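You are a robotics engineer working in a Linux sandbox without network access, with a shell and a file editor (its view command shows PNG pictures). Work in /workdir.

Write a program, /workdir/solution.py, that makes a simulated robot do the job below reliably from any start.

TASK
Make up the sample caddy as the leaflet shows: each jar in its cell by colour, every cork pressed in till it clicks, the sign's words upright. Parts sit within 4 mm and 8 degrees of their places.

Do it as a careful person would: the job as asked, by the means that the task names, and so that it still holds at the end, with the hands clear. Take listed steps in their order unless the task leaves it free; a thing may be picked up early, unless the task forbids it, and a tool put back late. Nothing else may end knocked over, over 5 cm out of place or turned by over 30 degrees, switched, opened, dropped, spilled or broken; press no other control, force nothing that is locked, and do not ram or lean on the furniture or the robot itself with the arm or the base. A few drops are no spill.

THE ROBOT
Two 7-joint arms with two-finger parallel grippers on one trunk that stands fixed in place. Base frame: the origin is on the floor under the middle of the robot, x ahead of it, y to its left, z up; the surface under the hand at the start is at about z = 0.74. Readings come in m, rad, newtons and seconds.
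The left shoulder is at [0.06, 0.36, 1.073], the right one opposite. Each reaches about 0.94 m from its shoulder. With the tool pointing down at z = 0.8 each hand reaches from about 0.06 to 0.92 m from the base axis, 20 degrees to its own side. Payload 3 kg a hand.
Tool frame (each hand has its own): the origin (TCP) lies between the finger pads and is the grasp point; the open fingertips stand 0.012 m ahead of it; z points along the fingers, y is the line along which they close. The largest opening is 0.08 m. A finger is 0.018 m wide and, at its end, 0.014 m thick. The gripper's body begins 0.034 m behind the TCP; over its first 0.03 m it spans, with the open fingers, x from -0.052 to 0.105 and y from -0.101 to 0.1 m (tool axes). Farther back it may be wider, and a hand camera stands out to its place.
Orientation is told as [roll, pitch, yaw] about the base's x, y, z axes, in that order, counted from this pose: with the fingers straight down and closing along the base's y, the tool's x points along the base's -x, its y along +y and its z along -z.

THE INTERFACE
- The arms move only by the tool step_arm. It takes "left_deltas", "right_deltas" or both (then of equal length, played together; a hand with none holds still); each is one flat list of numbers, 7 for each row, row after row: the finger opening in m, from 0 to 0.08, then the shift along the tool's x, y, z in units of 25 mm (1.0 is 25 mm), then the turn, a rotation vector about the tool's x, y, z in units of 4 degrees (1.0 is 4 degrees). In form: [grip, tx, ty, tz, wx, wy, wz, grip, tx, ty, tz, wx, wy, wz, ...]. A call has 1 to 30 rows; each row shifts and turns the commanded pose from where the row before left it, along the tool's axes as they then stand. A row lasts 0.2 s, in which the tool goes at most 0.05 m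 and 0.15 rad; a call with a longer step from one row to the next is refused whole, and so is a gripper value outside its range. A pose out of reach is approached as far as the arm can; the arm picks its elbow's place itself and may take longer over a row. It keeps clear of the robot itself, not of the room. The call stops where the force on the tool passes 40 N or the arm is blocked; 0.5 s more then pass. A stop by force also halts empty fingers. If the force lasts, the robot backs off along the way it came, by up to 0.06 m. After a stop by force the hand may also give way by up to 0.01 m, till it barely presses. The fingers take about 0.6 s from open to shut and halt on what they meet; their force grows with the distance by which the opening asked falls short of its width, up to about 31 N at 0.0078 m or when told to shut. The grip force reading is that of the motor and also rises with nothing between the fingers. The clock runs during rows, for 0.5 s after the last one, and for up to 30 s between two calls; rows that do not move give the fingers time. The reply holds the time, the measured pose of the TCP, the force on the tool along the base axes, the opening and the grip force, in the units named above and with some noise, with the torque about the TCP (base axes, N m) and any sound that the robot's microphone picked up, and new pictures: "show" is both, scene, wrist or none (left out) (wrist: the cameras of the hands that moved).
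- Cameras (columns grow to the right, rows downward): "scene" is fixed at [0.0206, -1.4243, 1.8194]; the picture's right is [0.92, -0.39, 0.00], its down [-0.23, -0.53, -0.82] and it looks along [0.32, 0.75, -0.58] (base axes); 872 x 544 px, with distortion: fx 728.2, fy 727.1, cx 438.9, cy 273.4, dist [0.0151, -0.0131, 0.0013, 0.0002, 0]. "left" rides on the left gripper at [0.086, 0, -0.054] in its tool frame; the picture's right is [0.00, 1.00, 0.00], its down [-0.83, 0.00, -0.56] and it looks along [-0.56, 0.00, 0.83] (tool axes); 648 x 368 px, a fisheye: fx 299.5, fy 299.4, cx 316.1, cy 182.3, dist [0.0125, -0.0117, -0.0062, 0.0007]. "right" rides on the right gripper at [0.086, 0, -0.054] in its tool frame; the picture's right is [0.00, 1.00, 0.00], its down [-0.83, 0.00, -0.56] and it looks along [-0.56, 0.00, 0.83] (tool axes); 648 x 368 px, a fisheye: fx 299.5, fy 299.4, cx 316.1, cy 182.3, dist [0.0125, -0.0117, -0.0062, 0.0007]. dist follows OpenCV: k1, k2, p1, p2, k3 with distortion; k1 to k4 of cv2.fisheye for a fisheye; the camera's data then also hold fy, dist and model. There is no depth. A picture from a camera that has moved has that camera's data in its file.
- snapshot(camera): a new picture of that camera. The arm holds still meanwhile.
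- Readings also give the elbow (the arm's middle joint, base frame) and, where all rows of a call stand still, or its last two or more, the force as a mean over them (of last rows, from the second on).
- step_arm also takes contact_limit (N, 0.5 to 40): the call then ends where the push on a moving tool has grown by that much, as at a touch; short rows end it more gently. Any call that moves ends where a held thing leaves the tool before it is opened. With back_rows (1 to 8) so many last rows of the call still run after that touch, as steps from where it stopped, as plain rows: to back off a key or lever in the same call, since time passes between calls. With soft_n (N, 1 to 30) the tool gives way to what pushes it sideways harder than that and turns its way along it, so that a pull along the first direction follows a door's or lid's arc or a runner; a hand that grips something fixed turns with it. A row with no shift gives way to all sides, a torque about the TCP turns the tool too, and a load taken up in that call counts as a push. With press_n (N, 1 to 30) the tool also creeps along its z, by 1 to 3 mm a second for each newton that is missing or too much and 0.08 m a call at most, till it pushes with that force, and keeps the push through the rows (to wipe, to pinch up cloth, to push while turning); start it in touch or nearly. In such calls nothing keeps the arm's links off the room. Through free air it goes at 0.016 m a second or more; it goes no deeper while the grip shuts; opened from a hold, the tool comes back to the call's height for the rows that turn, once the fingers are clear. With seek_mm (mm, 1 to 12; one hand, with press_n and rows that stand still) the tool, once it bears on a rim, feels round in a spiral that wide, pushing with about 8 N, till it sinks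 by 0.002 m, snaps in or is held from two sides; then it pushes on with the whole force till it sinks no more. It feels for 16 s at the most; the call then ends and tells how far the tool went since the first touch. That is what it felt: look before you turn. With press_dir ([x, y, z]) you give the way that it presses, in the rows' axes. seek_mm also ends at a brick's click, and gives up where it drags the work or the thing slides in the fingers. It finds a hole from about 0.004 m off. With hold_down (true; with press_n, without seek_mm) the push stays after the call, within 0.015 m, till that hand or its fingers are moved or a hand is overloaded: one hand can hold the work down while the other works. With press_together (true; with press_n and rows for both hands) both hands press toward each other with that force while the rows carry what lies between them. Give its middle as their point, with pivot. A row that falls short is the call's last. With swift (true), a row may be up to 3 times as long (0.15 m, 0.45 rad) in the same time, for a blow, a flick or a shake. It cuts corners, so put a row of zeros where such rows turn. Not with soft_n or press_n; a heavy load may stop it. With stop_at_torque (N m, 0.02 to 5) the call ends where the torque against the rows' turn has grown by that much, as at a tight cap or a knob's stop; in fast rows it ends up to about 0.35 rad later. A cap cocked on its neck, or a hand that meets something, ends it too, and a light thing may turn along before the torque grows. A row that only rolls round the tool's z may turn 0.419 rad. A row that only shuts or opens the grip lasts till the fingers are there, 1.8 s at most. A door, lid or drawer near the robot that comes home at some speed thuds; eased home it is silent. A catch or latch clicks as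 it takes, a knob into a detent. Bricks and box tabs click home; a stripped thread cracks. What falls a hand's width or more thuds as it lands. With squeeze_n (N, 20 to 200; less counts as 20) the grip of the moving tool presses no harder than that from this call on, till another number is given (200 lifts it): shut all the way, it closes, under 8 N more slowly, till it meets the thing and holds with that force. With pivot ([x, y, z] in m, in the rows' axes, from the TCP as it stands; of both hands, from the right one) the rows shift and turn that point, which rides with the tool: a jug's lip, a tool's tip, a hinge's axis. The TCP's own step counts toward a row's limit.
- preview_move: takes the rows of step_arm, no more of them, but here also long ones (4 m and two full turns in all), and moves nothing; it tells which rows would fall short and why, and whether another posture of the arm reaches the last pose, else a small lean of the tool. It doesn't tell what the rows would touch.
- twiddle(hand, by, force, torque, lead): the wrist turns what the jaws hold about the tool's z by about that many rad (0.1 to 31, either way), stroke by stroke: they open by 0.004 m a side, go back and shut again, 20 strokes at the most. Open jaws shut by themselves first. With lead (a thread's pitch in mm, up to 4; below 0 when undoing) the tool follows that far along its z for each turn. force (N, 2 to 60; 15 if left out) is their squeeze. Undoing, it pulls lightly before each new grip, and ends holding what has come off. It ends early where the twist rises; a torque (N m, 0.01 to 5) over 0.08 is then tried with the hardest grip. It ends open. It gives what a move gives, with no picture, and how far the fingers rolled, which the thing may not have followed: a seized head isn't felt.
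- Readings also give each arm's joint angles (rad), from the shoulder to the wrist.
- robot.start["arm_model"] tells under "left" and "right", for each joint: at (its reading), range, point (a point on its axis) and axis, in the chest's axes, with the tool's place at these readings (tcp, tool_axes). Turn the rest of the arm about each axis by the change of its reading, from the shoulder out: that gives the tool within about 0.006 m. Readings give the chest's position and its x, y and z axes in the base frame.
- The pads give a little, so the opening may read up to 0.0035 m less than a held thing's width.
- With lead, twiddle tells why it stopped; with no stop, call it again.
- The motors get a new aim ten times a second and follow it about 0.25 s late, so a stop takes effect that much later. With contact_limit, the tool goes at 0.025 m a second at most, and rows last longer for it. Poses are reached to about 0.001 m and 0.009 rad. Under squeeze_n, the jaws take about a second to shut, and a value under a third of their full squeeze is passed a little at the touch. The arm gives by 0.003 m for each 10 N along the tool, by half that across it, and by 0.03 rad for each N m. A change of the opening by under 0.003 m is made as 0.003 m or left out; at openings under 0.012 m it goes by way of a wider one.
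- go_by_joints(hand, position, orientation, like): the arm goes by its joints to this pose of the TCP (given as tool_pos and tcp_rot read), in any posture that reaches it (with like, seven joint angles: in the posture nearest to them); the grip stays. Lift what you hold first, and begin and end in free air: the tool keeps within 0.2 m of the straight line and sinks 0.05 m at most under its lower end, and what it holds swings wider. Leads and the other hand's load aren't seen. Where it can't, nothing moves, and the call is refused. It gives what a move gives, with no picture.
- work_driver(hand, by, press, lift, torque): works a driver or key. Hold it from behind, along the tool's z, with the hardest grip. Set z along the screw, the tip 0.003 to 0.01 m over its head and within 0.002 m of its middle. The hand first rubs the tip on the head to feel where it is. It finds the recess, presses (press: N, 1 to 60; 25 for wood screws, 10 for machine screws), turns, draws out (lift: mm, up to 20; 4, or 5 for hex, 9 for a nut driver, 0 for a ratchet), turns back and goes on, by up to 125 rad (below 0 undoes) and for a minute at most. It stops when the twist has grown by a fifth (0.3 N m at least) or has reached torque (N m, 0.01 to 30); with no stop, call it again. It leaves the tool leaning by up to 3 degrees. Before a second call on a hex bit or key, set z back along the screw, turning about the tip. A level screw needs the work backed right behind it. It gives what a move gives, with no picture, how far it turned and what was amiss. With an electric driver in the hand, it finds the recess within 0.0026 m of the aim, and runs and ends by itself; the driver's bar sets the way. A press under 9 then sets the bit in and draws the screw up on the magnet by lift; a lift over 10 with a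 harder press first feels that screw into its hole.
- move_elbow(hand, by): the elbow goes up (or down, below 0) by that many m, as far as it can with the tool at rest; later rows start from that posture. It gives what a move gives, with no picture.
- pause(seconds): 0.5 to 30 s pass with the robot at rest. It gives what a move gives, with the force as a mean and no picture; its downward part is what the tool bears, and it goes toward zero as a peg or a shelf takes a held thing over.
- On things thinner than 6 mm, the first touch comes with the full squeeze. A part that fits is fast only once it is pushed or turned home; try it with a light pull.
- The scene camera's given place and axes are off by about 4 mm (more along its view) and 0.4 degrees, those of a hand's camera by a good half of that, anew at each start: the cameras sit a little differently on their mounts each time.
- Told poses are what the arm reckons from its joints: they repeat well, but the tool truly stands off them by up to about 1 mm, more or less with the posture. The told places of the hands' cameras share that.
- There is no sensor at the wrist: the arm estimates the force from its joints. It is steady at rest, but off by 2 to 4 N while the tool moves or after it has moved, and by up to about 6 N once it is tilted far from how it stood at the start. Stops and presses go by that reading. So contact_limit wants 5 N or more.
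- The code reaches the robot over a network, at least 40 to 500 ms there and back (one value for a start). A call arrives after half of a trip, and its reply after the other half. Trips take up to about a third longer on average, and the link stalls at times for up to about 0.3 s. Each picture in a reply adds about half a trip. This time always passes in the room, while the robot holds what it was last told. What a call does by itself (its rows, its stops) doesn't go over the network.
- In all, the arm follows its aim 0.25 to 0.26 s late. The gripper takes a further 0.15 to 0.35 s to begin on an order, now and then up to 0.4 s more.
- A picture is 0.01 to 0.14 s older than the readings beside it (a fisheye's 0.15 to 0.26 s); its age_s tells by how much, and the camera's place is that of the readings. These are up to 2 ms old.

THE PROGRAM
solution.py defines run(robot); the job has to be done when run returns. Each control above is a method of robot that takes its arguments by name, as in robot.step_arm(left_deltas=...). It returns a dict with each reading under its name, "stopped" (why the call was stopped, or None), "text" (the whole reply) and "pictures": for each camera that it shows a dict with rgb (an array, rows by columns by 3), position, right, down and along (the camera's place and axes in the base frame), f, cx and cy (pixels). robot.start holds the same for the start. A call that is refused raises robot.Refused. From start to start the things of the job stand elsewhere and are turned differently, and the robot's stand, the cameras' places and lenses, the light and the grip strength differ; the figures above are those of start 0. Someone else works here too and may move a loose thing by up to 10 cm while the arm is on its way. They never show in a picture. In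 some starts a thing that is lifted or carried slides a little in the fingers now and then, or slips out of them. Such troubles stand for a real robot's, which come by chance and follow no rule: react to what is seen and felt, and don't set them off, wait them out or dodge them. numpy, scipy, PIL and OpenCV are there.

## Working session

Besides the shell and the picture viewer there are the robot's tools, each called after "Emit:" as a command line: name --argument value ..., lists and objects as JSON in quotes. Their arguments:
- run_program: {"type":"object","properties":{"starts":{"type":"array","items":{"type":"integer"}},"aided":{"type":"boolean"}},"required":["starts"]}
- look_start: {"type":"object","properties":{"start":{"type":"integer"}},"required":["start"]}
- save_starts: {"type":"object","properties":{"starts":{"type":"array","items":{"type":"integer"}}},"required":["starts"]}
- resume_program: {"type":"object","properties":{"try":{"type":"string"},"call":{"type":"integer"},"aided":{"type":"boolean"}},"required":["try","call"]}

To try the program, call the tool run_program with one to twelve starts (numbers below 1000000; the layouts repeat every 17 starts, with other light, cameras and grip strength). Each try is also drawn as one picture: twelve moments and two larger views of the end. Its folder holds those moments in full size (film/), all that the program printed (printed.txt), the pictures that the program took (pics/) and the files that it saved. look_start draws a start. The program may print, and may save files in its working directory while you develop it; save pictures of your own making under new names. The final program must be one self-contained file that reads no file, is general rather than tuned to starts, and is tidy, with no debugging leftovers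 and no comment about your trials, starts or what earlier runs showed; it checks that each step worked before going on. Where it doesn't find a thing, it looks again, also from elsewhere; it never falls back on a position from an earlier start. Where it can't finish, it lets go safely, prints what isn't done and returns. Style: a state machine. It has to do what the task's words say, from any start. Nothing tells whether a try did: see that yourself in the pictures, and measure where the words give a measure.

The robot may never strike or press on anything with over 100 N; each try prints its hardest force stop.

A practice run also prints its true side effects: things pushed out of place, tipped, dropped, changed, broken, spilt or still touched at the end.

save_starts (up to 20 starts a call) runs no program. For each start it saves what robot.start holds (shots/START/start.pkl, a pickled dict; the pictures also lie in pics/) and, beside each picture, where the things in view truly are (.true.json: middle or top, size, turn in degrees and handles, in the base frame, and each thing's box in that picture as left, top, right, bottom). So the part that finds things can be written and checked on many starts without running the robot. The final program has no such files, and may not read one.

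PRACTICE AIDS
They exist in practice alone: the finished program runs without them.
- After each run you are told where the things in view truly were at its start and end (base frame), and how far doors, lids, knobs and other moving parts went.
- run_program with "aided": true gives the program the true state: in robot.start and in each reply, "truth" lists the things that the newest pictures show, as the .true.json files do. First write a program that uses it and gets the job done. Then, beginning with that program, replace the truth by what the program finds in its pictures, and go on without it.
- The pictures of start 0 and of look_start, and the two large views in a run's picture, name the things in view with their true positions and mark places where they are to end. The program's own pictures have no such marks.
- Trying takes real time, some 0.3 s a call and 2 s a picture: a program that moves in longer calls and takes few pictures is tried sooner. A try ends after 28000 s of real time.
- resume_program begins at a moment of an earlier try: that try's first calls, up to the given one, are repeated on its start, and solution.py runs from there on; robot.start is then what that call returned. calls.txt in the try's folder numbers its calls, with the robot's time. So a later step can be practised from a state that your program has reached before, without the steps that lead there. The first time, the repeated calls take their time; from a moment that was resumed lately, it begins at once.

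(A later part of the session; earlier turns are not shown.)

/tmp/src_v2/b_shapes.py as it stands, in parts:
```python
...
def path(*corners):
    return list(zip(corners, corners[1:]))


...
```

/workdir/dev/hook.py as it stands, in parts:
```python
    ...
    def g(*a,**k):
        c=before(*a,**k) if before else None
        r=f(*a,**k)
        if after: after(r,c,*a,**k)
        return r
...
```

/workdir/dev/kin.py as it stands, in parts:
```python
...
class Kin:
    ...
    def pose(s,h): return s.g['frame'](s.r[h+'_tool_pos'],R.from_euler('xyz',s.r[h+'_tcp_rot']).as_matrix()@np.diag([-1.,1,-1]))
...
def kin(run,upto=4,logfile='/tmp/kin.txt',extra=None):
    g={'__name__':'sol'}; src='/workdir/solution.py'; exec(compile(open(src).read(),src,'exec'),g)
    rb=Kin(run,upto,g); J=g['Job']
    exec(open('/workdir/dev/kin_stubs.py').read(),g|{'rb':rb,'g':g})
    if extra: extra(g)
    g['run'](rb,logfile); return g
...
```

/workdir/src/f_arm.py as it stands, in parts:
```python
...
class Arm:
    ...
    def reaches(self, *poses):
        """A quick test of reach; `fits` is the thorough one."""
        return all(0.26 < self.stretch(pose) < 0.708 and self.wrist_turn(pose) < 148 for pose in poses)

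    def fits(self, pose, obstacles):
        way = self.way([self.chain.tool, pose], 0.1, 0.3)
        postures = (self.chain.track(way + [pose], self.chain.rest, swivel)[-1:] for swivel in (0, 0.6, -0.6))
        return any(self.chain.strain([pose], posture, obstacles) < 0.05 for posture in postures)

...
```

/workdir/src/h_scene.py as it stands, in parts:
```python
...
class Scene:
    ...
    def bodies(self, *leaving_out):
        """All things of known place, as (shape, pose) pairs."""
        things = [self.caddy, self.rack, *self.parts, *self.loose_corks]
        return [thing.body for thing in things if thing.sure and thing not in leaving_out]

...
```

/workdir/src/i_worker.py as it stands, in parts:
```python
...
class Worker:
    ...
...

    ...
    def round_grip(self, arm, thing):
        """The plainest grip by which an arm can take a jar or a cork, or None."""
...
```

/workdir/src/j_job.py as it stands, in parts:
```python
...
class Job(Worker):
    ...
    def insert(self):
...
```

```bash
        slid = refined([tool @ lateral @ turn(Y, swing) @ arm.hold for swing in sorted(range(-20, 21, 2), key=abs)],
                       (0.010, 0, 0.012), (0.002, 0.001, 0.002, 0.3, 2, 0.3))
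        if slid[0] > score + 0.08:
            score, pose = slid
        if score < 0.3:
            raise Trouble(f"the {arm.load.name} is not seen in the hand")
        arm.take(arm.load, inverse(tool) @ pose)


E
cat > src/i_worker.py <<'E'
# ------------------------------------------------------------------ skills

class Worker:
    """The moves, looks and grips that the job is made of."""

    def __init__(self, robot):
        self.rig, self.scene = Rig(robot), Scene()
        self.left, self.right = self.rig.arms

    # ---- moving about

    def fixtures(self, *leaving_out):
        """All that a hand could run into, but for the other hand."""
        return self.scene.room + [(JAR_BOARD, pose) for pose in self.scene.boards] + self.scene.bodies(*leaving_out)

    def obstacles(self, arm):
        return self.fixtures(arm.load) + [self.rig.other(arm).hand]

    def arch(self, arm, target, floors):
        """A route up, across and down, no higher than the things in between ask for."""
        obstacles = self.obstacles(arm)
        for floor in floors:
            tops = [moved(pose, Z * max(0, floor - lowest(arm.bodies(pose)))) for pose in (arm.aim, target)]
            room = [min(gap(body, obstacles) for body in arm.bodies(pose)) for pose in tops[:1] + arm.way(tops, 0.02)]
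            if min(room) >= min(0.02, room[0] - 0.002, room[-1] - 0.002):
                break
        return tops + [target]

    def route(self, arm, target):
        """A free route to a pose; the elbow is first swung round if that eases the way."""
        obstacles = self.obstacles(arm)
        route = self.arch(arm, target, (0.80, 0.845, 0.89, 0.925))
        strain = arm.strain(route, obstacles)
        if strain > 0.2:
            high = self.arch(arm, target, (0.89, 0.925))
            eased, swivel = min((arm.strain(high, obstacles, each) + 0.05 * abs(each), each) for each in SWIVELS)
            if eased < strain - 0.15:
                arm.go(high[0])
                arm.swivel_to(swivel)
                route, strain = high[1:], eased
        if strain > 1:
            raise Trouble(f"the {arm.side} arm has no free way")
        return route

    def fly(self, arm, target, look=False):
        return arm.go(*self.route(arm, target), look=look)

    def park(self, arm):
        spot = tool_pose((0.40, 0.42 * arm.outward - 0.03, 1.02), -60 * arm.outward)
        if np.linalg.norm(origin(arm.aim) - origin(spot)) > 0.03:
            self.fly(arm, spot)

    def make_room(self, arm):
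        self.park(self.rig.other(arm))

    # ---- looking

    def viewpoint(self, arm, point, yaws, distance, steeps):
        """A free pose within reach from which the arm's camera has the point well in view."""
        obstacles, blockers = self.obstacles(arm), [self.rig.other(arm).hand]
        around = point + grid((0.04, 0.04, 0), 0.02)
        for farther, steep, yaw, aside in itertools.product((0, 0.04, 0.08, 0.13, 0.2), steeps, yaws, (0, 25, -25)):
            pose = looking_at(point, yaw, distance + farther, steep)
            eye = frame(origin(pose @ arm.camera_in_tool))
            pose = eye @ turn(Z, aside) @ inverse(eye) @ pose
            if (arm.reaches(pose) and origin(pose)[2] < 1.09
                    and arm.imagined_view(pose, blockers).shows(around).mean() > 0.75
                    and min(gap(body, obstacles) for body in arm.bodies(pose)) > 0.03 and arm.fits(pose, obstacles)):
                return pose
        raise Trouble(f"the {arm.side} hand finds no place to look from")

    def look_at(self, arm, point, yaws=(0, 30, -30), distance=0.2, steeps=(27, 40, 52)):
        return self.fly(arm, self.viewpoint(arm, point, yaws, distance, steeps), look=True)

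    def look_about(self, arm, point, distance=0.27):
        """Two looks at a point from different sides."""
        toward = heading(point - arm.shoulder)
        return [view for side in (-1, 1)
                for view in self.look_at(arm, point, [toward + side * off for off in (40, 25, 10, 0)], distance)]

    def look_over(self, manner):
        """Both cameras sweep the table, in one of several manners."""
        near, far, height, yaw, lean = SWEEPS[manner % len(SWEEPS)]
        views = []
        for x, y in ((near, 0.12), (far, 0.12), (far, 0.40), (near, 0.40)):
            targets = {self.left: tool_pose((x, y, height), yaw, lean, 180 + yaw),
                       self.right: tool_pose((x, y - 0.54, height), yaw, lean, 180 + yaw)}
            views += self.rig.travel({arm: self.route(arm, pose) for arm, pose in targets.items()}, look=True)
        return views

    def look_over_side(self, arm, manner):
        """One camera sweeps its own side and the middle, from lower down."""
        near, far, height, yaw, lean = SWEEPS[manner % len(SWEEPS)]
        arm.opening = 0.08
        return [view for x, y in ((near, 0.02), (far, 0.02), (far + 0.04, 0.36), (near, 0.36))
                for view in self.fly(arm, tool_pose((x, y * arm.outward, height - 0.04), yaw, lean, 180 + yaw), True)]

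    def watch(self, arm, part):
        """A look from the idle hand at a part that hovers over the caddy, tied to the caddy's place."""
        watcher, caddy = self.rig.other(arm), self.scene.caddy
        normal = heading(part.pose[:3, 1])
        yaws = [yaw for yaw in (normal + off for off in (-45, 45, 135, -135, -30, 30, -60, 60))
                if math.sin(math.radians(yaw)) * watcher.outward < 0]
        yaws.sort(key=lambda yaw: math.cos(math.radians(yaw)) < 0)
        view, = self.look_at(watcher, apply(part.pose, (0, 0, 0.01)), yaws, 0.22, (52, 40))
        others = self.scene.near(caddy)
        seen = settle(CADDY, caddy.pose, [view], 0.005, others=others)[1]
        seen = fit(CADDY, seen, [view], np.array([0.001] * 3 + [0.1] * 3), others=others)
        view.camera = caddy.pose @ inverse(seen) @ view.camera
        return view

    # ---- taking

    def can_grasp(self, arm, grasp, opening, thing, least=0.002):
        obstacles = self.fixtures(thing, arm.load)
        return (arm.reaches(grasp, backed(grasp), moved(grasp, 0.04 * Z))
                and all(gap(arm.bodies(backed(grasp, back), opening)[0], obstacles) > least for back in (0, 0.02, 0.05))
                and arm.fits(grasp, obstacles))

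    def close_on(self, arm, thing, grasp, widths):
        """Goes from nearby onto the grasp and shuts the fingers."""
        opening = arm.opening
        arm.go(backed(grasp, 0.03))
        there = arm.creep(grasp)
        if there:
            arm.jaws(0.0)
        if not there or not widths[0] < arm.width < widths[1]:
            arm.jaws(opening)
            arm.go(backed(arm.aim))
            raise thing.missed("did not come between the fingers")
        hold = inverse(arm.pose) @ thing.pose
        arm.take(thing, centred_hold(thing.shape, hold) if isinstance(thing, Part) else hold)

    def take_from_rack(self, thing, grip, widths):
        arm, scene = self.right, self.scene
        arm.opening = 0.032
        scene.see_rack(self.look_at(arm, origin(thing.pose @ grip)))
        scene.see_rack(self.fly(arm, backed(thing.pose @ grip), look=True))
        self.close_on(arm, thing, thing.pose @ grip, widths)

    def draw_out(self, arm, height):
        arm.load.in_rack = None
        if not arm.creep(moved(arm.aim, height * Z), 15):
            raise Trouble(f"the {arm.load.name} does not come free")

    def slide_rack(self, spots):
        """Slides the rack from spot to spot, by its front divider if that is in it, or else by its front rail."""
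        arm, scene, rack = self.right, self.scene, self.scene.rack
        self.free(arm)
        if scene.dividers[1].in_rack is not None:
            self.take_from_rack(scene.dividers[1], face_grip((0, 0, 0.033), 180), PLATE_WIDTHS)
        else:
            self.take_from_rack(rack, face_grip((0, -0.135, 0.0135), 180), (0.012, 0.022))
        arm.take(rack, inverse(arm.pose) @ rack.pose)
        slid = all(arm.creep(moved(arm.aim, (spot - origin(rack.pose)) * (1, 1, 0)), 20) for spot in spots)
        scene.set_rack(levelled(rack.pose, BOARD))
        arm.release(0.032)
        scene.see_rack(arm.go(backed(arm.aim), look=True))
        if not slid or np.linalg.norm(origin(rack.pose) - spots[-1]) > 0.015:
            raise Trouble("the rack does not slide")

    def round_grip(self, arm, thing):
        """The plainest grip by which an arm can take a jar or a cork, or None."""
        grips = round_grips(thing.shape, thing.pose)
        if angle(thing.pose[:3, 2], Z) < 40:
            usual = -45 * arm.outward
            grips.sort(key=lambda grip: angle(grip[:3, 2], -Z)
                       + 0.04 * abs(wrapped(heading(-(thing.pose @ grip)[:3, 0]) - usual)))
        grips = [grip for grip in grips if arm.reaches(thing.pose @ grip)]
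        return next((grip for least in (0.006, 0.002) for grip in grips
                     if self.can_grasp(arm, thing.pose @ grip, thing.shape.width + 0.016, thing, least)), None)

    def take_round(self, arm, thing):
        """Measures a jar or a cork from close by, if need be from two sides, and takes it."""
        opening, views = thing.shape.width + 0.016, []
        for _ in range(4):
            grip = self.round_grip(arm, thing)
            if grip is None:
                break
            before, arm.opening = thing.pose, 0.08
            views = views[-1:] + self.fly(arm, backed(thing.pose @ grip), look=True)
            if not self.scene.see_round(thing, views) and len(views) < 2:
                toward = heading(-arm.aim[:3, 0])
                views += self.look_at(arm, thing.centre, [toward + off for off in (60, -60, 40, -40, 20, -20, 0)], 0.17)
                self.scene.see_round(thing, views)
                continue
            thing.pose = spun_like(thing.pose, before)
            if (angle(thing.pose[:3, 2], before[:3, 2]) < 12
                    and self.can_grasp(arm, thing.pose @ grip, opening, thing, 0.0005)):
                arm.opening = opening
                self.close_on(arm, thing, thing.pose @ grip, (0.019, 0.045))
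                return
        raise Trouble(f"the {thing.name} offers no grip")

    def pass_sign(self, taker):
        """Hands the sign over; it stays in whichever hand is idle until its turn comes."""
        giver, sign = self.rig.other(taker), self.scene.sign
        self.park(taker)
        self.fly(giver, shift(0.46, 0, 0.90) @ turn(Z, -90) @ inverse(giver.hold))
        taker.opening = 0.03
        views = self.look_at(taker, sign.centre, [-yaw * taker.outward for yaw in (45, 30, 60)])
        poses = [giver.pose @ turn(Y, swing) @ giver.hold for swing in range(-20, 21, 2)]
        pose = search(SIGN, poses, views, grid((0.002, 0.012, 0.012), 0.002))[1]
        pose = fit(SIGN, pose, views, np.array([0.002, 0.003, 0.003, 2, 0.3, 0.3]))
        if match(SIGN, pose, views)[0] < 0.35:
            raise Trouble("the sign is not seen in the hand")
        giver.take(sign, inverse(giver.pose) @ pose)
        grasp = pose @ sign_grip(taker.outward)
        taker.go(backed(grasp, 0.1))
        self.close_on(taker, sign, grasp, PLATE_WIDTHS)
        giver.release(0.03)
        giver.go(backed(giver.aim))

    def free(self, arm):
        """Makes an arm ready for work."""
        if arm.load is self.scene.sign:
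            self.pass_sign(self.rig.other(arm))
        self.make_room(arm)

    # ---- putting

    def set_down(self, arm):
        """Sets the load down on a free spot: upright or nearly so if the hand can get it there, or else lying."""
        scene, thing = self.scene, arm.load
        spots = free_spots(scene.overview, (0.32, 0.62, -0.5, 0.5), (0.035, 0.035), (0.45, 0.27 * arm.outward))
        spots = [spot for spot in spots[::7][:150] if gap((JAR, frame(spot)), scene.bodies(thing)) > 0.045][::3][:4]
        obstacles = self.obstacles(arm)
        axis = (turn(Y, 180) @ arm.hold)[:3, 2]
        for tilt, spot in itertools.product((0, 5, 10, 15, 20, 25, 90, 105, 120), spots):
            tool = turn(unit(np.cross(axis, Z)), angle(axis, Z) - tilt) @ turn(Y, 180)
            tool = moved(tool, -apply(tool @ arm.hold, thing.shape.centre) * (1, 1, 0)
                         - Z * lowest([(thing.shape, tool @ arm.hold)]))
            for pose in sorted((frame(spot) @ turn(Z, yaw) @ tool for yaw in range(0, 360, 30)), key=arm.effort):
                if (arm.reaches(pose, backed(pose)) and gap(arm.bodies(pose, arm.width + 0.012)[0], obstacles) > 0.003
                        and arm.fits(pose, obstacles)):
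                    self.fly(arm, moved(pose, 0.015 * Z))
                    arm.creep(moved(pose, -0.001 * Z), 6)
                    arm.release(arm.width + 0.012)
                    arm.go(backed(arm.aim, 0.07))
                    thing.seen_at(frame(spot) if tilt < 45 else thing.pose)
                    return
        raise Trouble(f"there is no place to set the {thing.name} down")

    def seat_of(self, arm, part):
        """The part's seat in the caddy, or None; a round part is turned so that the hand has the most room."""
        if part.shape not in (JAR, CORK):
            return part.seat
        if angle(arm.hold[:3, 2], -Z) > 25:
            return None
        obstacles = self.fixtures(part, self.scene.jars[part.colour])
        options = []
        for spin in range(0, 360, 15):
            seat = part.seat @ turn(Z, spin)
            tool = self.scene.caddy.pose @ seat @ inverse(arm.hold)
            if arm.reaches(tool, moved(tool, 0.06 * Z)):
                room = gap(arm.bodies(tool, arm.width + 0.008)[0], obstacles)
                if room > -0.001:
                    options.append((0.0003 * arm.effort(tool) - min(room, 0.003), spin, seat, tool))
        return next((seat for _, _, seat, tool in sorted(options) if arm.fits(tool, obstacles)), None)

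    def hover(self, arm, part, seat, watched):
        """Holds the part over its seat, measures it and the caddy, and gives the tool's pose with the part home."""
        scene = self.scene
        views = self.fly(arm, scene.caddy.pose @ shift(0, 0, part.entry + 0.03) @ seat @ inverse(arm.hold), look=True)
        scene.see_caddy(views)
        if watched:
            views.append(self.watch(arm, part))
        scene.see_load(arm, views)
        return scene.caddy.pose @ seat @ inverse(arm.hold)

    def line_up(self, arm, pose):
        """Comes down to just over a pose, in steps that each make up for the last one's miss."""
        for above in (0.012, 0.007, 0.003):
            arm.steer(moved(pose, above * Z))

    def start_in_slot(self, arm, part, home):
        """Starts a plate in its slot: one corner first, then along to the slot's end, then level."""
        end = np.sign(origin(inverse(arm.hold))[0]) * part.shape.length / 2
        on_rim = moved(home, part.entry * Z) @ arm.hold

        def tool(along, aside, depth, tilt):
            corner = shift(end + np.sign(end) * along, aside, -depth)
            return on_rim @ corner @ turn(Y, np.sign(end) * tilt) @ shift(-end, 0, 0) @ inverse(arm.hold)

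        self.line_up(arm, tool(-0.004, 0, 0, 5))
        for aside in np.array([0, 6, -6, 12, -12, 3, -3, 9, -9, 18, -18, 15, -15]) / 1e4:
            arm.steer(tool(-0.004, aside, -0.002, 5))
            if arm.creep(moved(arm.aim, -0.008 * Z), 6, 0.0012):
                break
            arm.go(moved(arm.aim, origin(tool(-0.004, aside, -0.005, 5)) - origin(arm.pose)))
        else:
            raise Trouble(f"the {part.name} does not find its slot")
        found = inverse(tool(-0.004, aside, 0.006, 5)) @ arm.aim
        for tilt in (5, 2.5, 0):
            arm.creep(tool(0.0012, aside, 0.006, tilt) @ found, 12, 0.002)

    def sink(self, arm, home, lowest_height, enough):
        """Lowers the held part to `lowest_height` above its seat, feeling for the way in if it stops over `enough`."""
        def height():
            return origin(arm.pose)[2] - origin(home)[2]
        arm.creep(moved(arm.aim, Z * (lowest_height - height())), 6)
        if height() > enough:
            arm.press(10, seek_mm=3)
        if height() > enough:
            raise Trouble(f"the {arm.load.name} does not go in")

    def tamp(self, arm, part, force):
        """Presses on a part's top with shut fingers; gives the top's height over its due one."""
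        top = apply(self.scene.caddy.pose @ part.seat, (0, 0, part.shape.height))
        over = tool_pose(top + FINGERTIPS * Z, heading(-arm.aim[:3, 0]))
        self.fly(arm, moved(over, Z * 0.035))
        arm.jaws(0.0)
        arm.creep(moved(over, Z * -0.003), 6)
        arm.press(force, rows=8)
        if part.shape is CORK and not self.rig.clicked:
            arm.creep(moved(arm.aim, Z * -0.006), 10)
        height = origin(arm.pose)[2] - origin(over)[2]
        arm.go(moved(arm.aim, Z * 0.05))
        return height


E
cat > src/j_job.py <<'E'
# ------------------------------------------------------------------ the job

class State(enum.Enum):
    """Each state is run by the method of Job that bears its name."""
    SURVEY = enum.auto()
    BRING_CADDY = enum.auto()
    CALIBRATE = enum.auto()
    FETCH_RACK = enum.auto()
    LIFT_SIGN = enum.auto()
    CHOOSE = enum.auto()
    FIND = enum.auto()
    PICK_CORK = enum.auto()
    MAKE_WAY = enum.auto()
    TAKE = enum.auto()
    STAND_UP = enum.auto()
    INSERT = enum.auto()
    PRESS = enum.auto()
    CHECK = enum.auto()
    RETURN_RACK = enum.auto()
    RECOVER = enum.auto()
    GIVE_UP = enum.auto()
    FINISH = enum.auto()
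    END = enum.auto()


class Job(Worker):
    WORK_SPOT = (0.40, 0.02)
    RACK_WITHIN = 0.845
    PATIENCE = 10

    def __init__(self, robot):
        super().__init__(robot)
        self.part, self.arm = None, self.right
        self.rack_trail, self.surveys = [], 0
        self.resume, self.troubles, self.given_up = None, collections.Counter(), set()

    def run(self):
        state = State.SURVEY
        while state is not State.END:
            try:
                state = getattr(self, state.name.lower())()
            except Trouble as trouble:
                state = self.after(trouble, state)

    def after(self, trouble, state):
        """The state that follows a trouble."""
        if state in (State.SURVEY, State.BRING_CADDY, State.CALIBRATE):
            self.resume = State.SURVEY
        elif state in (State.FETCH_RACK, State.LIFT_SIGN, State.RETURN_RACK):
            self.resume = state
        elif state is not State.RECOVER:
            self.resume = State.CHOOSE
        self.troubles[self.resume, self.part] += 1
        if self.troubles[self.resume, self.part] <= self.PATIENCE:
            return State.RECOVER
        print(f"Giving up: {trouble}.")
        return State.GIVE_UP if self.resume is State.CHOOSE and state is not State.GIVE_UP else State.FINISH

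    def holder(self, thing):
        return next((arm for arm in self.rig.arms if arm.load is thing), None)

    def idle_arm(self, point):
        """Of the hands that are empty, the one whose shoulder is nearest to a point."""
        return min(self.rig.arms, key=lambda arm: (arm.load is not None, np.linalg.norm(arm.shoulder - point)))

    def usual_arms(self, thing):
        """Jars stand on the left and all else on the right."""
        return (self.left, self.right) if thing.shape is JAR else (self.right, self.left)

    # ---- making ready

    def survey(self):
        scene = self.scene
        scene.overview = views = self.look_over(self.surveys)
        self.surveys += 1
        scene.area = find_table(views)
        if scene.area is None:
            raise Trouble("the table is not seen")
        (rack_score, rack), (board_score, board) = find_boards(views, scene.area)
        caddy_score, caddy = find_caddy(views, scene.area)
        if rack_score < 0.45 or caddy_score < 0.55:
            raise Trouble("the caddy or the rack is not seen")
        scene.set_rack(rack)
        scene.set_caddy(caddy)
        self.rack_trail = [origin(rack)]
        scene.room = find_room(views, scene.area, origin(rack)[0] + 0.015)
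        scene.boards = [board] if board_score > 0.4 else []
        for jar in scene.jars.values():
            scene.see_jar(jar, views)
        return State.BRING_CADDY

    def bring_caddy(self):
        """Sets the caddy down where both hands reach it, with the sign's slot at the back."""
        scene, caddy = self.scene, self.scene.caddy
        if (abs(wrapped(heading(caddy.pose[:3, 0]) + 90)) < 10 and origin(caddy.pose)[0] < 0.47
                and abs(origin(caddy.pose)[1]) < 0.15):
            return State.CALIBRATE
        spots = free_spots(scene.overview, (0.30, 0.56, -0.32, 0.32), (0.09, 0.125), self.WORK_SPOT)
        if not len(spots):
            spots = free_spots(scene.overview, (0.30, 0.56, -0.36, 0.36), (0.075, 0.11), self.WORK_SPOT)
        if not len(spots):
            raise Trouble("there is no room for the caddy")
        goal = frame(spots[0]) @ turn(Z, -90)
        options = []
        for arm, wall, flip, tilt in itertools.product(self.rig.arms, (-0.060, 0.0525), (0, 180), (0, 15, -15)):
            grip = face_grip((0.008, wall, CADDY_TOP - 0.008), flip, tilt)
            if arm.reaches(goal @ grip) and self.can_grasp(arm, caddy.pose @ grip, 0.05, caddy):
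                options.append((-abs(tilt) - 100 * max(0.68, arm.stretch(caddy.pose @ grip))
                                - 0.01 * arm.wrist_turn(goal @ grip), (arm, grip)))
        if not options:
            raise Trouble("the caddy offers no grip")
        arm, grip = best(options)[1]
        self.make_room(arm)
        arm.opening = 0.05
        scene.see_caddy(self.fly(arm, backed(caddy.pose @ grip, 0.09), look=True))
        self.close_on(arm, caddy, caddy.pose @ grip, (0.006, 0.028))
        start, end = arm.aim, goal @ inverse(arm.hold)
        across = moved(start, origin(goal) - origin(caddy.pose))
        for height in (0.042, 0.08):
            route = [moved(pose, height * Z) for pose in (start, across, end)]
            if min(gap((CADDY, pose @ arm.hold), scene.bodies(caddy)) for pose in arm.way(route, 0.02)) > 0.008:
                break
        arm.creep(route[0], 30)
        arm.go(*route[1:], moved(end, 0.012 * Z), step=0.025)
        arm.creep(moved(end, -0.001 * Z), 14)
        arm.release(0.05)
        arm.go(backed(arm.aim))
        scene.set_caddy(goal)
        return State.CALIBRATE

    def calibrate(self):
        """Each camera learns how it sits on its hand, from three looks at the caddy."""
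        scene, caddy = self.scene, self.scene.caddy
        for arm in sorted(self.rig.arms, key=lambda each: np.linalg.norm(origin(each.aim) - caddy.centre)):
            self.make_room(arm)
            arm.opening = 0.08
            views = []
            for yaw in (150, 75, -10):
                views += self.fly(arm, looking_at(apply(caddy.pose, (0, 0, CADDY_TOP)), -yaw * arm.outward, 0.17), True)
            rough = settle(CADDY, caddy.pose, views, 0.012, (-3, 0, 3))[1]
            mount, pose = fit_mount(CADDY, rough, views)
            if min(match(CADDY, pose, [view])[0] for view in views) < 0.72:
                raise Trouble("the looks at the caddy disagree")
            arm.mount = mount
            scene.set_caddy(pose)
        return State.FETCH_RACK

    def fetch_rack(self):
        """Draws the rack near if the sign stands out of reach."""
        spot = origin(self.scene.rack.pose)
        if spot[0] > self.RACK_WITHIN:
            self.slide_rack([np.r_[self.RACK_WITHIN - 0.01, spot[1:]]])
        return State.LIFT_SIGN

    def lift_sign(self):
        """The sign stands in the way of a hand that takes the dividers, so it is picked up early."""
        sign = self.scene.sign
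        if sign.in_rack is not None:
            self.make_room(self.right)
            self.take_from_rack(sign, sign_grip(self.right.outward), PLATE_WIDTHS)
            self.draw_out(self.right, 0.035)
        return State.CHOOSE

    # ---- a part's way into the caddy

    def choose(self):
        waiting = (part for part in self.scene.parts if part.stage is not Stage.DONE and part not in self.given_up)
        self.part = part = next(waiting, None)
        if part is None:
            return State.RETURN_RACK
        if self.holder(part):
            self.arm = self.holder(part)
            return State.INSERT
        if part.stage is not Stage.LOOSE:
            return State.PRESS
        if part.sure or part.in_rack is not None:
            return State.TAKE
        return State.PICK_CORK if part.shape is CORK and part.pose is None and self.scene.loose_corks else State.FIND

    def find(self):
        """Looks for the part: first about the place where it was, then over the table, each time from elsewhere."""
        scene, part = self.scene, self.part
        if part.pose is not None:
            spot, part.pose = np.r_[part.centre[:2], TABLE + 0.02], None
            arm = self.idle_arm(spot)
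            self.make_room(arm)
            arm.opening = 0.08
            views = self.look_about(arm, spot)
        else:
            arm = self.usual_arms(part)[part.searches % 3 == 2]
            self.free(arm)
            part.searches += 1
            views = self.look_over_side(arm, part.searches - 1)
        if part.shape is JAR:
            scene.see_jar(part, views)
        elif part.shape is CORK:
            scene.see_corks(views)
        if not part.sure and not (part.shape is CORK and scene.loose_corks):
            raise Trouble(f"the {part.name} is not found")
        return State.CHOOSE

    def pick_cork(self):
        """Any cork fits any jar, so the likeliest one that can be gripped comes next."""
        corks = self.scene.loose_corks
        for arm, cork in itertools.product(self.usual_arms(self.part), corks):
            if self.round_grip(arm, cork) is not None:
                corks.remove(cork)
                self.part.seen_at(cork.pose)
                return State.TAKE
        return State.MAKE_WAY

    def make_way(self):
        """Draws the rack nearer, to get at a cork that lies on it or behind it."""
        scene, arm = self.scene, self.right
        cork = scene.loose_corks.pop(0)
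        self.free(arm)
        scene.see_round(cork, self.look_about(arm, cork.centre, 0.2))
        if self.round_grip(arm, cork) is not None:
            scene.loose_corks.insert(0, cork)
            return State.PICK_CORK
        start = origin(scene.rack.pose)
        for aside in (0, 0.04, 0.08, 0.12):
            trail = [start, start - aside * Y, start - aside * Y - 0.06 * X]
            if gap((RACK, placed(scene.rack.pose, trail[-1])), [scene.caddy.body]) > 0.003:
                break
        else:
            raise Trouble("a cork is out of reach")
        if gap(cork.body, [scene.rack.body]) > 0.045:
            raise Trouble("a cork is out of reach")
        self.rack_trail += trail[:-1]
        self.slide_rack(trail[1:])
        scene.loose_corks, self.part.pose = [], cork.pose
        return State.FIND

    def take(self):
        scene, part = self.scene, self.part
        if part.in_rack is not None:
            self.arm = arm = self.right
            self.free(arm)
            if part is scene.spoon:
                self.take_from_rack(part, face_grip((0, 0, 0.094), 180), (0.002, 0.013))
            else:
                self.take_from_rack(part, face_grip((0, 0, 0.037), 180), PLATE_WIDTHS)
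            self.draw_out(arm, 0.035 if part is scene.spoon else 0.02)
        elif part.shape in (JAR, CORK):
            arm = next((each for each in self.usual_arms(part) if self.round_grip(each, part) is not None), None)
            if arm is None and part.shape is CORK:
                scene.loose_corks.insert(0, Thing("cork", CORK, part.pose))
                part.pose, part.sure = None, False
                return State.PICK_CORK
            if arm is None:
                raise part.missed("is out of reach")
            self.arm = arm
            self.free(arm)
            self.take_round(arm, part)
        else:
            arm, grasp = self.arm, part.pose @ face_grip((0, 0, part.shape.height - 0.003), 180)
            arm.opening = 0.02
            self.fly(arm, backed(grasp))
            self.close_on(arm, part, grasp, (0.001, 0.013))
            self.draw_out(arm, 0.035)
        return State.INSERT

    def stand_up(self):
        """A jar or a cork that is held aslant is set down, to be taken anew from above."""
        self.set_down(self.arm)
        return State.TAKE

    def insert(self):
        scene, arm, part = self.scene, self.arm, self.part
        self.make_room(arm)
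        if part.shape is CORK:
            part.seat = inverse(scene.caddy.pose) @ scene.jars[part.colour].pose @ ON_JAR
        seat = self.seat_of(arm, part)
        if seat is None:
            return State.STAND_UP
        home = self.hover(arm, part, seat, watched=part is scene.sign or part.insertions % 2 == 1)
        part.insertions, part.presses, self.rig.clicked = part.insertions + 1, 0, False
        if part is scene.sign:
            self.start_in_slot(arm, part, home)
        else:
            self.line_up(arm, moved(home, part.entry * Z))
        self.sink(arm, home, *DEPTHS[part.shape])
        arm.release(arm.width + 0.01)
        part.stage = Stage.PUT_IN
        arm.go(moved(arm.aim, 0.05 * Z))
        return State.PRESS

    def press(self):
        """Dividers and corks are pressed home; the other parts sink by their weight."""
        part = self.part
        if part.stage is Stage.PUT_IN and part.shape in (LONG_DIVIDER, SHORT_DIVIDER, CORK):
            part.presses += 1
            height = self.tamp(self.arm, part, 30 if part.shape is CORK else 10 * part.presses)
            part.pose = moved(self.scene.caddy.pose @ part.seat, height * Z)
            if height < -0.004:
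                part.stage = Stage.LOOSE
                raise part.missed("is not in its place")
            if height > 0.0025 or (part.shape is CORK and not self.rig.clicked and part.presses < 3):
                part.stage = Stage.PUT_IN if part.presses < 3 else Stage.LOOSE
                raise Trouble(f"the {part.name} is not home")
        part.stage = Stage.PRESSED
        return State.CHECK

    def check(self):
        """Looks whether the part sits in its place."""
        scene, arm, part = self.scene, self.arm, self.part
        arm.opening = 0.08
        part.pose = scene.caddy.pose @ part.seat
        for yaws in ((-40, -20, 0), (20, 40, 0), (-90, -110, -70)):
            views = self.look_at(arm, part.centre, [yaw * arm.outward for yaw in yaws], 0.17)
            scene.see_caddy(views)
            score, pose = settle(part.shape, part.pose, views, 0.004, others=scene.near(part))
            if score > 0.45:
                part.pose, part.stage = pose, Stage.DONE
                return State.CHOOSE
        part.stage = Stage.LOOSE
        raise part.missed("is not in its place")

    # ---- troubles, and the end

    def recover(self):
        """Gets the hands clear, and looks anew for the caddy or the rack if they have moved."""
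        scene = self.scene
        for arm in self.rig.arms:
            if arm.load in (scene.caddy, scene.rack):
                arm.creep(moved(arm.aim, Z * (TABLE - lowest([arm.load.body]) - 0.002)), 14)
                arm.release(0.032)
            if origin(arm.aim)[2] < 0.93:
                arm.creep(moved(arm.aim, 0.05 * Z), 25)
        if self.resume is not State.SURVEY:
            for thing, height, update in ((scene.caddy, TABLE, scene.set_caddy), (scene.rack, BOARD, scene.set_rack)):
                if not thing.sure:
                    arm = self.idle_arm(thing.centre)
                    self.make_room(arm)
                    score, pose = scan(thing.shape, levelled(thing.pose, height), self.look_about(arm, thing.centre))
                    if score < 0.35:
                        raise Trouble(f"the {thing.name} is not found")
                    update(pose)
        return self.resume

    def give_up(self):
        """Leaves a part out, and a jar's cork with it, and goes on with the rest."""
        self.given_up |= {self.part} | {cork for cork in self.scene.corks if cork.colour == self.part.colour}
        if self.holder(self.part):
            self.set_down(self.holder(self.part))
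        return State.CHOOSE

    def return_rack(self):
        if np.linalg.norm(self.rack_trail[0] - origin(self.scene.rack.pose)) > 0.02:
            self.slide_rack(self.rack_trail[::-1])
        return State.FINISH

    def finish(self):
        missing = [part.name for part in self.scene.parts if part.stage is not Stage.DONE]
        if missing:
            print("Not done:", ", ".join(missing))
        for arm in self.rig.arms:
            with contextlib.suppress(Trouble):
                if arm.load:
                    self.set_down(arm)
                self.park(arm)
        return State.END


def run(robot):
    Job(robot).run()
E
sed -i 's/^import collections$/import collections\nimport contextlib/' src/a_geom.py
python3 - <<'E'
def sub(f,a,b,n=1):
    s=open(f).read(); assert s.count(a)>=1,(f,a); open(f,'w').write(s.replace(a,b) if n==0 else s.replace(a,b,n))
sub('/workdir/dev/hook.py',"log('    round',_f([x[0] for x in r],2),_p(best(r)[1]))","log('    round %.2f'%r[0],_p(r[1]))")
sub('/workdir/dev/hook.py',"for _n in ('tamp','pass_sign','sink','watch'):","_wrap(Arm,'swivel_to',lambda r,c,a,s: log('  swivel',a.side,'%.2f -> %.2f got %.2f'%(c,s,a.joints[2]),_f((origin(a.pose)-origin(a.aim))*1000)),lambda a,s:a.joints[2])\nfor _n in ('tamp','pass_sign','sink','watch','start_in_slot','set_down','slide_rack'):")
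sub('/workdir/dev/hook.py',"'F',t[arm.side+'_ft_force'],","'F',t[arm.side+'_ft_force'],'j3 %.1f'%arm.joints[2],")
sub('/workdir/dev/kin.py',"""            P=a.aim; rows=""","""            P=a.aim; q=a.joints; rows=""")
sub('/workdir/dev/kin.py',"""                if not a.reaches(P) and (a.stretch(P)>.715 or a.wrist_turn(P)>160 or a.stretch(P)<.25): s.g['log']('  !! UNREACH',h,P[:3,3].round(3),round(a.stretch(P),3),round(a.wrist_turn(P)))
""","""                q=a.chain.solve(P,q); st=a.chain.strain([P],[q],s.g['_J'][0].scene.room or [s.g['_J'][0].rig.other(a).hand])
                if st>.6: s.g['log']('  !! UNREACH',h,P[:3,3].round(3),round(st,2),q.round(2))
            r[h+'_joint angles']=list(q)
""")
sub('/workdir/dev/kin.py',"""    def step_arm(s,**k):""","""    def go_by_joints(s,hand,position,orientation,like):
        r=s.r=dict(s.r); s.n+=1; r['text']=''; r['stopped']=None; r[hand+'_joint angles']=like; r['time_s']+=1.5; return r
    def step_arm(s,**k):""")
sub('/workdir/dev/kin.py',"""'troubles',""","""'swivels',sum(' swivel ' in l for l in L),'makeway',sum('== make_way' in l for l in L),'done',sum('== check' in l for l in L),'troubles',""")
sub('/workdir/dev/kin_stubs.py',"Job.tamp=","Job.start_in_slot=Worker.start_in_slot\nJob.tamp=")
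E
sed -i '/^Job.start_in_slot=Worker/d' dev/kin_stubs.py
python3 - <<'E'
s=open('/workdir/dev/kin_stubs.py').read()
a=s.index('def _corks'); b=s.index("g['find_corks']")
s=s[:a]+'''def _corks(views,area,others=()):
    if not _S:
        _S.append(0); _S[0]=_fc(_V[0],area,others+_R[0]); _S.append(g['_J'][0].scene.rack.pose)
    sc=g['_J'][0].scene; out=[]
    for s,p in _S[0]:
        if any(np.linalg.norm(origin(p)-t)<.02 for t in _T): continue
        if origin(p)[2]>.746 and p[2,2]>.9 and gap((CORK,p),[_R[0][0]])<.003: p=sc.rack.pose@inverse(_R[0][0][1])@p
        out.append((s,p))
    return out
_T=[]
def _tr(j,arm,thing):
    p=origin(thing.pose); r=_tr0(j,arm,thing); _T.append(p); return r
_tr0=Job.take_round; Job.take_round=_tr
'''+s[b:]
open('/workdir/dev/kin_stubs.py','w').write(s)
E
bash dev/build.sh; (python3 dev/kin.py 011_start0 011_start2 011_start4 011_start5 008_start3 &  python3 dev/kin.py 011_start9 011_start11 011_start13 011_start16; wait) 2>&1 | cut -c1-250
```

```text
1992 solution.py
EXC RecursionError: maximum recursion depth exceeded
011_start9 [  0   0.0 c0] END unreach 0 standups 0 swivels 0 makeway 0 done 0 troubles 0
EXC RecursionError: maximum recursion depth exceeded
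011_start11 [  0   0.0 c0] END unreach 0 standups 0 swivels 0 makeway 0 done 0 troubles 0
EXC RecursionError: maximum recursion depth exceeded
011_start13 [  0   0.0 c0] END unreach 0 standups 0 swivels 0 makeway 0 done 0 troubles 0
EXC RecursionError: maximum recursion depth exceeded
011_start16 [  0   0.0 c0] END unreach 0 standups 0 swivels 0 makeway 0 done 0 troubles 0
EXC RecursionError: maximum recursion depth exceeded
011_start0 [  0   0.0 c0] END unreach 0 standups 0 swivels 0 makeway 0 done 0 troubles 0
EXC RecursionError: maximum recursion depth exceeded
011_start2 [  0   0.0 c0] END unreach 0 standups 0 swivels 0 makeway 0 done 0 troubles 0
EXC RecursionError: maximum recursion depth exceeded
011_start4 [  0   0.0 c0] END unreach 0 standups 0 swivels 0 makeway 0 done 0 troubles 0
EXC RecursionError: maximum recursion depth exceeded
011_start5 [  0   0.0 c0] END unreach 0 standups 0 swivels 0 makeway 0 done 0 troubles 0
EXC RecursionError: maximum recursion depth exceeded
008_start3 [  0   0.0 c0] END unreach 0 standups 0 swivels 0 makeway 0 done 0 troubles 0
```

```bash
cd /workdir; head -22 /tmp/kin_011_start9.txt | cut -c1-160
```

```text
[  0   0.0 c0] Traceback (most recent call last):
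  File "/workdir/solution.py", line 1989, in run
    try: j.run()
         ~~~~~^^
  File "/workdir/solution.py", line 1607, in run
    state = getattr(self, state.name.lower())()
  File "<string>", line 35, in _survey
  File "<string>", line 17, in _survey
  File "<string>", line 17, in _survey
  File "<string>", line 17, in _survey
  [Previous line repeated 992 more times]
RecursionError: maximum recursion depth exceeded

[  0   0.0 c0] END
```

```bash
cd /workdir; cat -n dev/kin_stubs.py | sed -n 12,60p | cut -c1-150
```

```text
    12	    rb.shut[arm.side]=0.03 if thing.shape in (JAR,CORK) else np.mean(widths); return _c(j,arm,thing,grasp,widths,*a,**k)
    13	Job.close_on=_close
    14	_fc=g['find_corks']; _S=[]; _V=[]; _R=[]
    15	_sv=Job.survey
    16	def _survey(j):
    17	    r=_sv(j); _V.append(j.scene.overview); _R.append([t.body for t in [j.scene.rack,j.scene.caddy,j.scene.sign,*j.scene.dividers]]); return r
    18	Job.survey=_survey
    19	def _corks(views,area,others=()):
    20	    if not _S:
    21	        _S.append(0); _S[0]=_fc(_V[0],area,others+_R[0]); _S.append(g['_J'][0].scene.rack.pose)
    22	    sc=g['_J'][0].scene; out=[]
    23	    for s,p in _S[0]:
    24	        if any(np.linalg.norm(origin(p)-t)<.02 for t in _T): continue
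    25	        if origin(p)[2]>.746 and p[2,2]>.9 and gap((CORK,p),[_R[0][0]])<.003: p=sc.rack.pose@inverse(_R[0][0][1])@p
    26	        out.append((s,p))
    27	    return out
    28	_T=[]
    29	def _tr(j,arm,thing):
    30	    p=origin(thing.pose); r=_tr0(j,arm,thing); _T.append(p); return r
    31	_tr0=Job.take_round; Job.take_round=_tr
    32	g['find_corks']; _S=[]; _V=[]; _R=[]
    33	_sv=Job.survey
    34	def _survey(j):
    35	    r=_sv(j); _V.append(j.scene.overview); _R.append([t.body for t in [j.scene.rack,j.scene.caddy,j.scene.sign,*j.scene.dividers]]); return r
    36	Job.survey=_survey
    37	def _corks(views,area,others=()):
    38	    if not _S: _S.append(0); _S[0]=_fc(_V[0],area,others+_R[0])
    39	    return _S[0]
    40	g['find_corks']=_corks
    41	_t=Job.tamp
    42	Job.tamp=lambda *a: _t(*a)*0
```

```bash
cd /workdir; sed -i '32,39d' dev/kin_stubs.py; (python3 dev/kin.py 011_start0 011_start2 011_start4 011_start5 008_start3 &  python3 dev/kin.py 011_start9 011_start11 011_start13 011_start16; wait) 2>&1 | cut -c1-250
```

```text
011_start9 [358 737.9 c31] END unreach 0 standups 0 swivels 2 makeway 1 done 17 troubles 1
011_start11 [364 760.6 c42] END unreach 0 standups 0 swivels 2 makeway 3 done 17 troubles 0
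Giving up: the cork of the purple jar is not found.
Not done: cork of the purple jar
011_start13 [431 947.1 c37] END unreach 0 standups 0 swivels 5 makeway 0 done 16 troubles 11
011_start16 [354 728.7 c32] END unreach 0 standups 0 swivels 1 makeway 0 done 17 troubles 0
Giving up: the cork of the purple jar is not found.
Not done: cork of the purple jar
011_start0 [437 949.7 c36] END unreach 0 standups 0 swivels 7 makeway 0 done 16 troubles 12
011_start2 [330 664.9 c36] END unreach 0 standups 0 swivels 2 makeway 0 done 17 troubles 0
011_start4 [357 726.9 c33] END unreach 0 standups 1 swivels 2 makeway 0 done 17 troubles 0
011_start5 [367 752.0 c32] END unreach 0 standups 1 swivels 3 makeway 1 done 17 troubles 0
008_start3 [344 691.5 c29] END unreach 0 standups 0 swivels 2 makeway 0 done 17 troubles 0
```

```bash
cd /workdir; for s in 0 16 11 13 9 5; do echo "# $s"; grep -E "  cork |TROUBLE|make_way|stand_up" /tmp/kin_011_start$s.txt | cut -c16-130 | uniq | head -14; done; grep -E "round 0" /tmp/kin_011_start0.txt | head -9 | cut -c16-130
```

```text
# 0
 TROUBLE the orange jar is out of reach
     cork 0.81 [632.1 -502.5 739.2] tilt 11.4 yaw 90.2
     cork 0.80 [454.7 -25.3 743.4] tilt 3.7 yaw 0.0
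     cork 0.79 [411.5 -382.5 735.8] tilt 1.8 yaw 0.0
     cork 0.78 [816.8 -80.7 746.6] tilt 15.6 yaw -135.1
     cork 0.72 [548.7 -184.5 746.0] tilt 8.1 yaw -90.1
 TROUBLE the cork of the purple jar is not found
# 16
     cork 0.80 [548.4 -63.8 746.2] tilt 18.5 yaw -179.9
     cork 0.70 [674.9 -365.7 749.2] tilt 2.8 yaw -0.0
     cork 0.62 [670.0 -37.2 740.7] tilt 22.9 yaw -135.0
     cork 0.53 [645.8 -134.8 749.1] tilt 13.1 yaw 90.0
# 11
     cork 0.88 [568.9 123.9 738.4] tilt 2.1 yaw -0.0
     cork 0.87 [547.6 -224.4 738.6] tilt 2.2 yaw -0.0
     cork 0.79 [608.4 -186.5 746.4] tilt 1.5 yaw -0.0
     cork 0.76 [795.9 -473.6 740.8] tilt 8.5 yaw 134.9
     cork 0.71 [772.2 -406.3 745.0] tilt 5.2 yaw -0.1
     cork 0.48 [874.5 -412.6 748.1] tilt 0.9 yaw -0.0
 == make_way cork of the blue jar
 == make_way cork of the orange jar
 == make_way cork of the purple jar
# 13
     cork 0.78 [489.2 -26.4 738.9] tilt 2.8 yaw -0.1
     cork 0.74 [486.8 186.5 739.9] tilt 3.9 yaw -0.1
     cork 0.71 [871.5 -371.4 743.1] tilt 10.6 yaw 135.1
     cork 0.69 [625.0 -317.4 747.8] tilt 3.7 yaw -0.1
     cork 0.63 [623.4 -248.5 747.4] tilt 4.9 yaw 0.1
 TROUBLE the cork of the purple jar is not found
# 9
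     cork 0.81 [678.8 -541.9 742.7] tilt 12.1 yaw 90.3
     cork 0.77 [873.7 -42.3 748.3] tilt 53.7 yaw -159.6
     cork 0.75 [520.9 -206.0 740.6] tilt 4.6 yaw -0.1
     cork 0.72 [558.2 -126.3 739.7] tilt 2.9 yaw 0.0
     cork 0.69 [671.9 -298.6 751.5] tilt 13.7 yaw -135.0
     cork 0.68 [642.2 -231.6 748.5] tilt 2.6 yaw -0.0
 == make_way cork of the purple jar
 TROUBLE a cork is out of reach
# 5
     cork 0.73 [509.1 -176.6 742.6] tilt 3.1 yaw -0.0
     cork 0.71 [686.0 -410.4 750.5] tilt 5.9 yaw -0.0
     cork 0.65 [626.2 -139.9 751.6] tilt 7.8 yaw 179.9
     cork 0.65 [591.6 -190.8 750.6] tilt 13.8 yaw 179.9
     cork 0.63 [610.6 -294.1 751.3] tilt 11.6 yaw 179.9
     cork 0.62 [893.7 -389.3 752.6] tilt 59.9 yaw 140.4
 == make_way cork of the purple jar
 == stand_up cork of the purple jar
    round 0.80 [606.2 383.9 749.0] tilt 1.0 yaw -0.0
    round 0.81 [703.8 360.6 751.2] tilt 0.4 yaw 0.0
    round 0.76 [618.4 233.5 751.9] tilt 0.6 yaw 0.0
    round 0.80 [744.9 254.3 751.7] tilt 1.0 yaw 0.0
    round 0.74 [532.6 87.6 764.6] tilt 88.7 yaw -98.6
    round 0.71 [732.2 161.3 750.8] tilt 0.9 yaw -0.0
     round 0.79 [411.5 -382.5 735.8] tilt 1.8 yaw 0.0
     round 0.81 [632.1 -502.5 739.2] tilt 11.4 yaw 90.2
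     round 0.80 [454.7 -25.3 743.4] tilt 3.7 yaw 0.0
```

```bash
cd /workdir; grep -E "== (find|pick|make|take|stand|return)|> slide|see_round|TROUB" /tmp/kin_011_start11.txt | grep -A40 "find cork" | cut -c16-110 | uniq | head -50; grep -E "== (find|pick|make|stand|return)|> slide|see_round|TROUB" /tmp/kin_011_start16.txt | grep -A40 "find cork" | cut -c16-110 | head -30
```

```text
 == find cork of the red jar
 == pick_cork cork of the red jar
 == take cork of the red jar
 == pick_cork cork of the yellow jar
 == take cork of the yellow jar
 == pick_cork cork of the green jar
 == take cork of the green jar
 == pick_cork cork of the blue jar
 == make_way cork of the blue jar
 == pick_cork cork of the blue jar
 == take cork of the blue jar
 == pick_cork cork of the orange jar
 == make_way cork of the orange jar
   > slide_rack
 == find cork of the orange jar
 == pick_cork cork of the orange jar
 == take cork of the orange jar
 == pick_cork cork of the purple jar
 == make_way cork of the purple jar
 == pick_cork cork of the purple jar
 == take cork of the purple jar
 == take spoon
 == return_rack 
   > slide_rack
 == find cork of the red jar
 == pick_cork cork of the red jar
 == pick_cork cork of the yellow jar
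 == pick_cork cork of the green jar
 == pick_cork cork of the blue jar
 == find cork of the orange jar
 == pick_cork cork of the orange jar
 == pick_cork cork of the purple jar
 == return_rack 
   > slide_rack
```

```bash
cd /workdir; cat > /tmp/why.py <<'E'
import sys; sys.path.insert(0,'/workdir/dev')
from kin import *
import collections
class Stop(BaseException): pass
def why(g,j,arm,t):
    grips=g['round_grips'](t.shape,t.pose); c=collections.Counter(); obs=j.fixtures(t)
    names={id(x.pose):x.name for x in [j.scene.caddy,j.scene.rack,*j.scene.parts,*j.scene.loose_corks] if x.sure}
    for gr in grips:
        P=t.pose@gr
        if not arm.reaches(P,g['backed'](P),g['moved'](P,[0,0,.04])): c['reach']+=1; continue
        gs=[min(g['gap'](arm.bodies(g['backed'](P,b),t.shape.width+.016)[0],[o]) for b in (0,.02,.05)) for o in obs]
        k=int(np.argmin(gs))
        if gs[k]<.002: c[names.get(id(obs[k][1]),'fix%d'%k)]+=1; continue
        c['ok' if arm.fits(P,obs) else 'fits']+=1
    print(t.name,arm.side,g['_p'](t.pose),dict(c))
def extra(g):
    J=g['Job']; f=J.make_way; f2=J.take
    def mw(j):
        print('rack',g['_p'](j.scene.rack.pose),'caddy',g['_p'](j.scene.caddy.pose))
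        for t in j.scene.loose_corks: why(g,j,j.right,t)
        if len(sys.argv)>2: raise Stop
        return f(j)
    def tk(j):
        if j.part.shape is g['JAR'] and j.round_grip(j.left,j.part) is None: why(g,j,j.left,j.part); print(g['_p'](j.scene.caddy.pose),[g['_p'](b) for b in j.scene.boards]); raise Stop
        return f2(j)
    J.make_way=mw; J.take=tk
try: kin('/workdir/runs/'+sys.argv[1],extra=extra,logfile='/tmp/why_%s.txt'%sys.argv[1])
except Stop: pass
E
(python3 /tmp/why.py 011_start11 1; python3 /tmp/why.py 011_start5 1) & python3 /tmp/why.py 011_start0; python3 /tmp/why.py 011_start9 1; wait
```

```text
orange jar left [532.6 87.6 764.6] tilt 88.7 yaw -98.6 {'reach': 68, 'caddy': 34, 'fix0': 14, 'red jar': 20, 'second short divider': 2, 'yellow jar': 2}
[420.0 120.0 740.0] tilt 0.0 yaw -90.0 ['[837.1 303.3 748.0] tilt 0.0 yaw -90.3']
rack [835.0 -223.6 748.0] tilt 0.0 yaw -90.2 caddy [420.0 20.0 740.0] tilt 0.0 yaw -90.0
cork right [547.6 -224.4 738.6] tilt 2.2 yaw -0.0 {'rack': 158, 'reach': 34}
cork right [772.2 -406.3 745.0] tilt 5.2 yaw -0.1 {'spoon': 113, 'reach': 72, 'rack': 7}
rack [835.0 -276.9 748.0] tilt 0.0 yaw -90.2 caddy [420.0 20.0 740.0] tilt 0.0 yaw -90.0
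cork right [873.7 -42.3 748.3] tilt 53.7 yaw -159.6 {'reach': 238}
rack [833.3 -223.5 748.0] tilt 0.0 yaw -90.1 caddy [420.0 20.0 740.0] tilt 0.0 yaw -90.0
cork right [893.7 -389.3 752.6] tilt 59.9 yaw 140.4 {'spoon': 20, 'reach': 204, 'fix0': 9, 'rack': 5}
```

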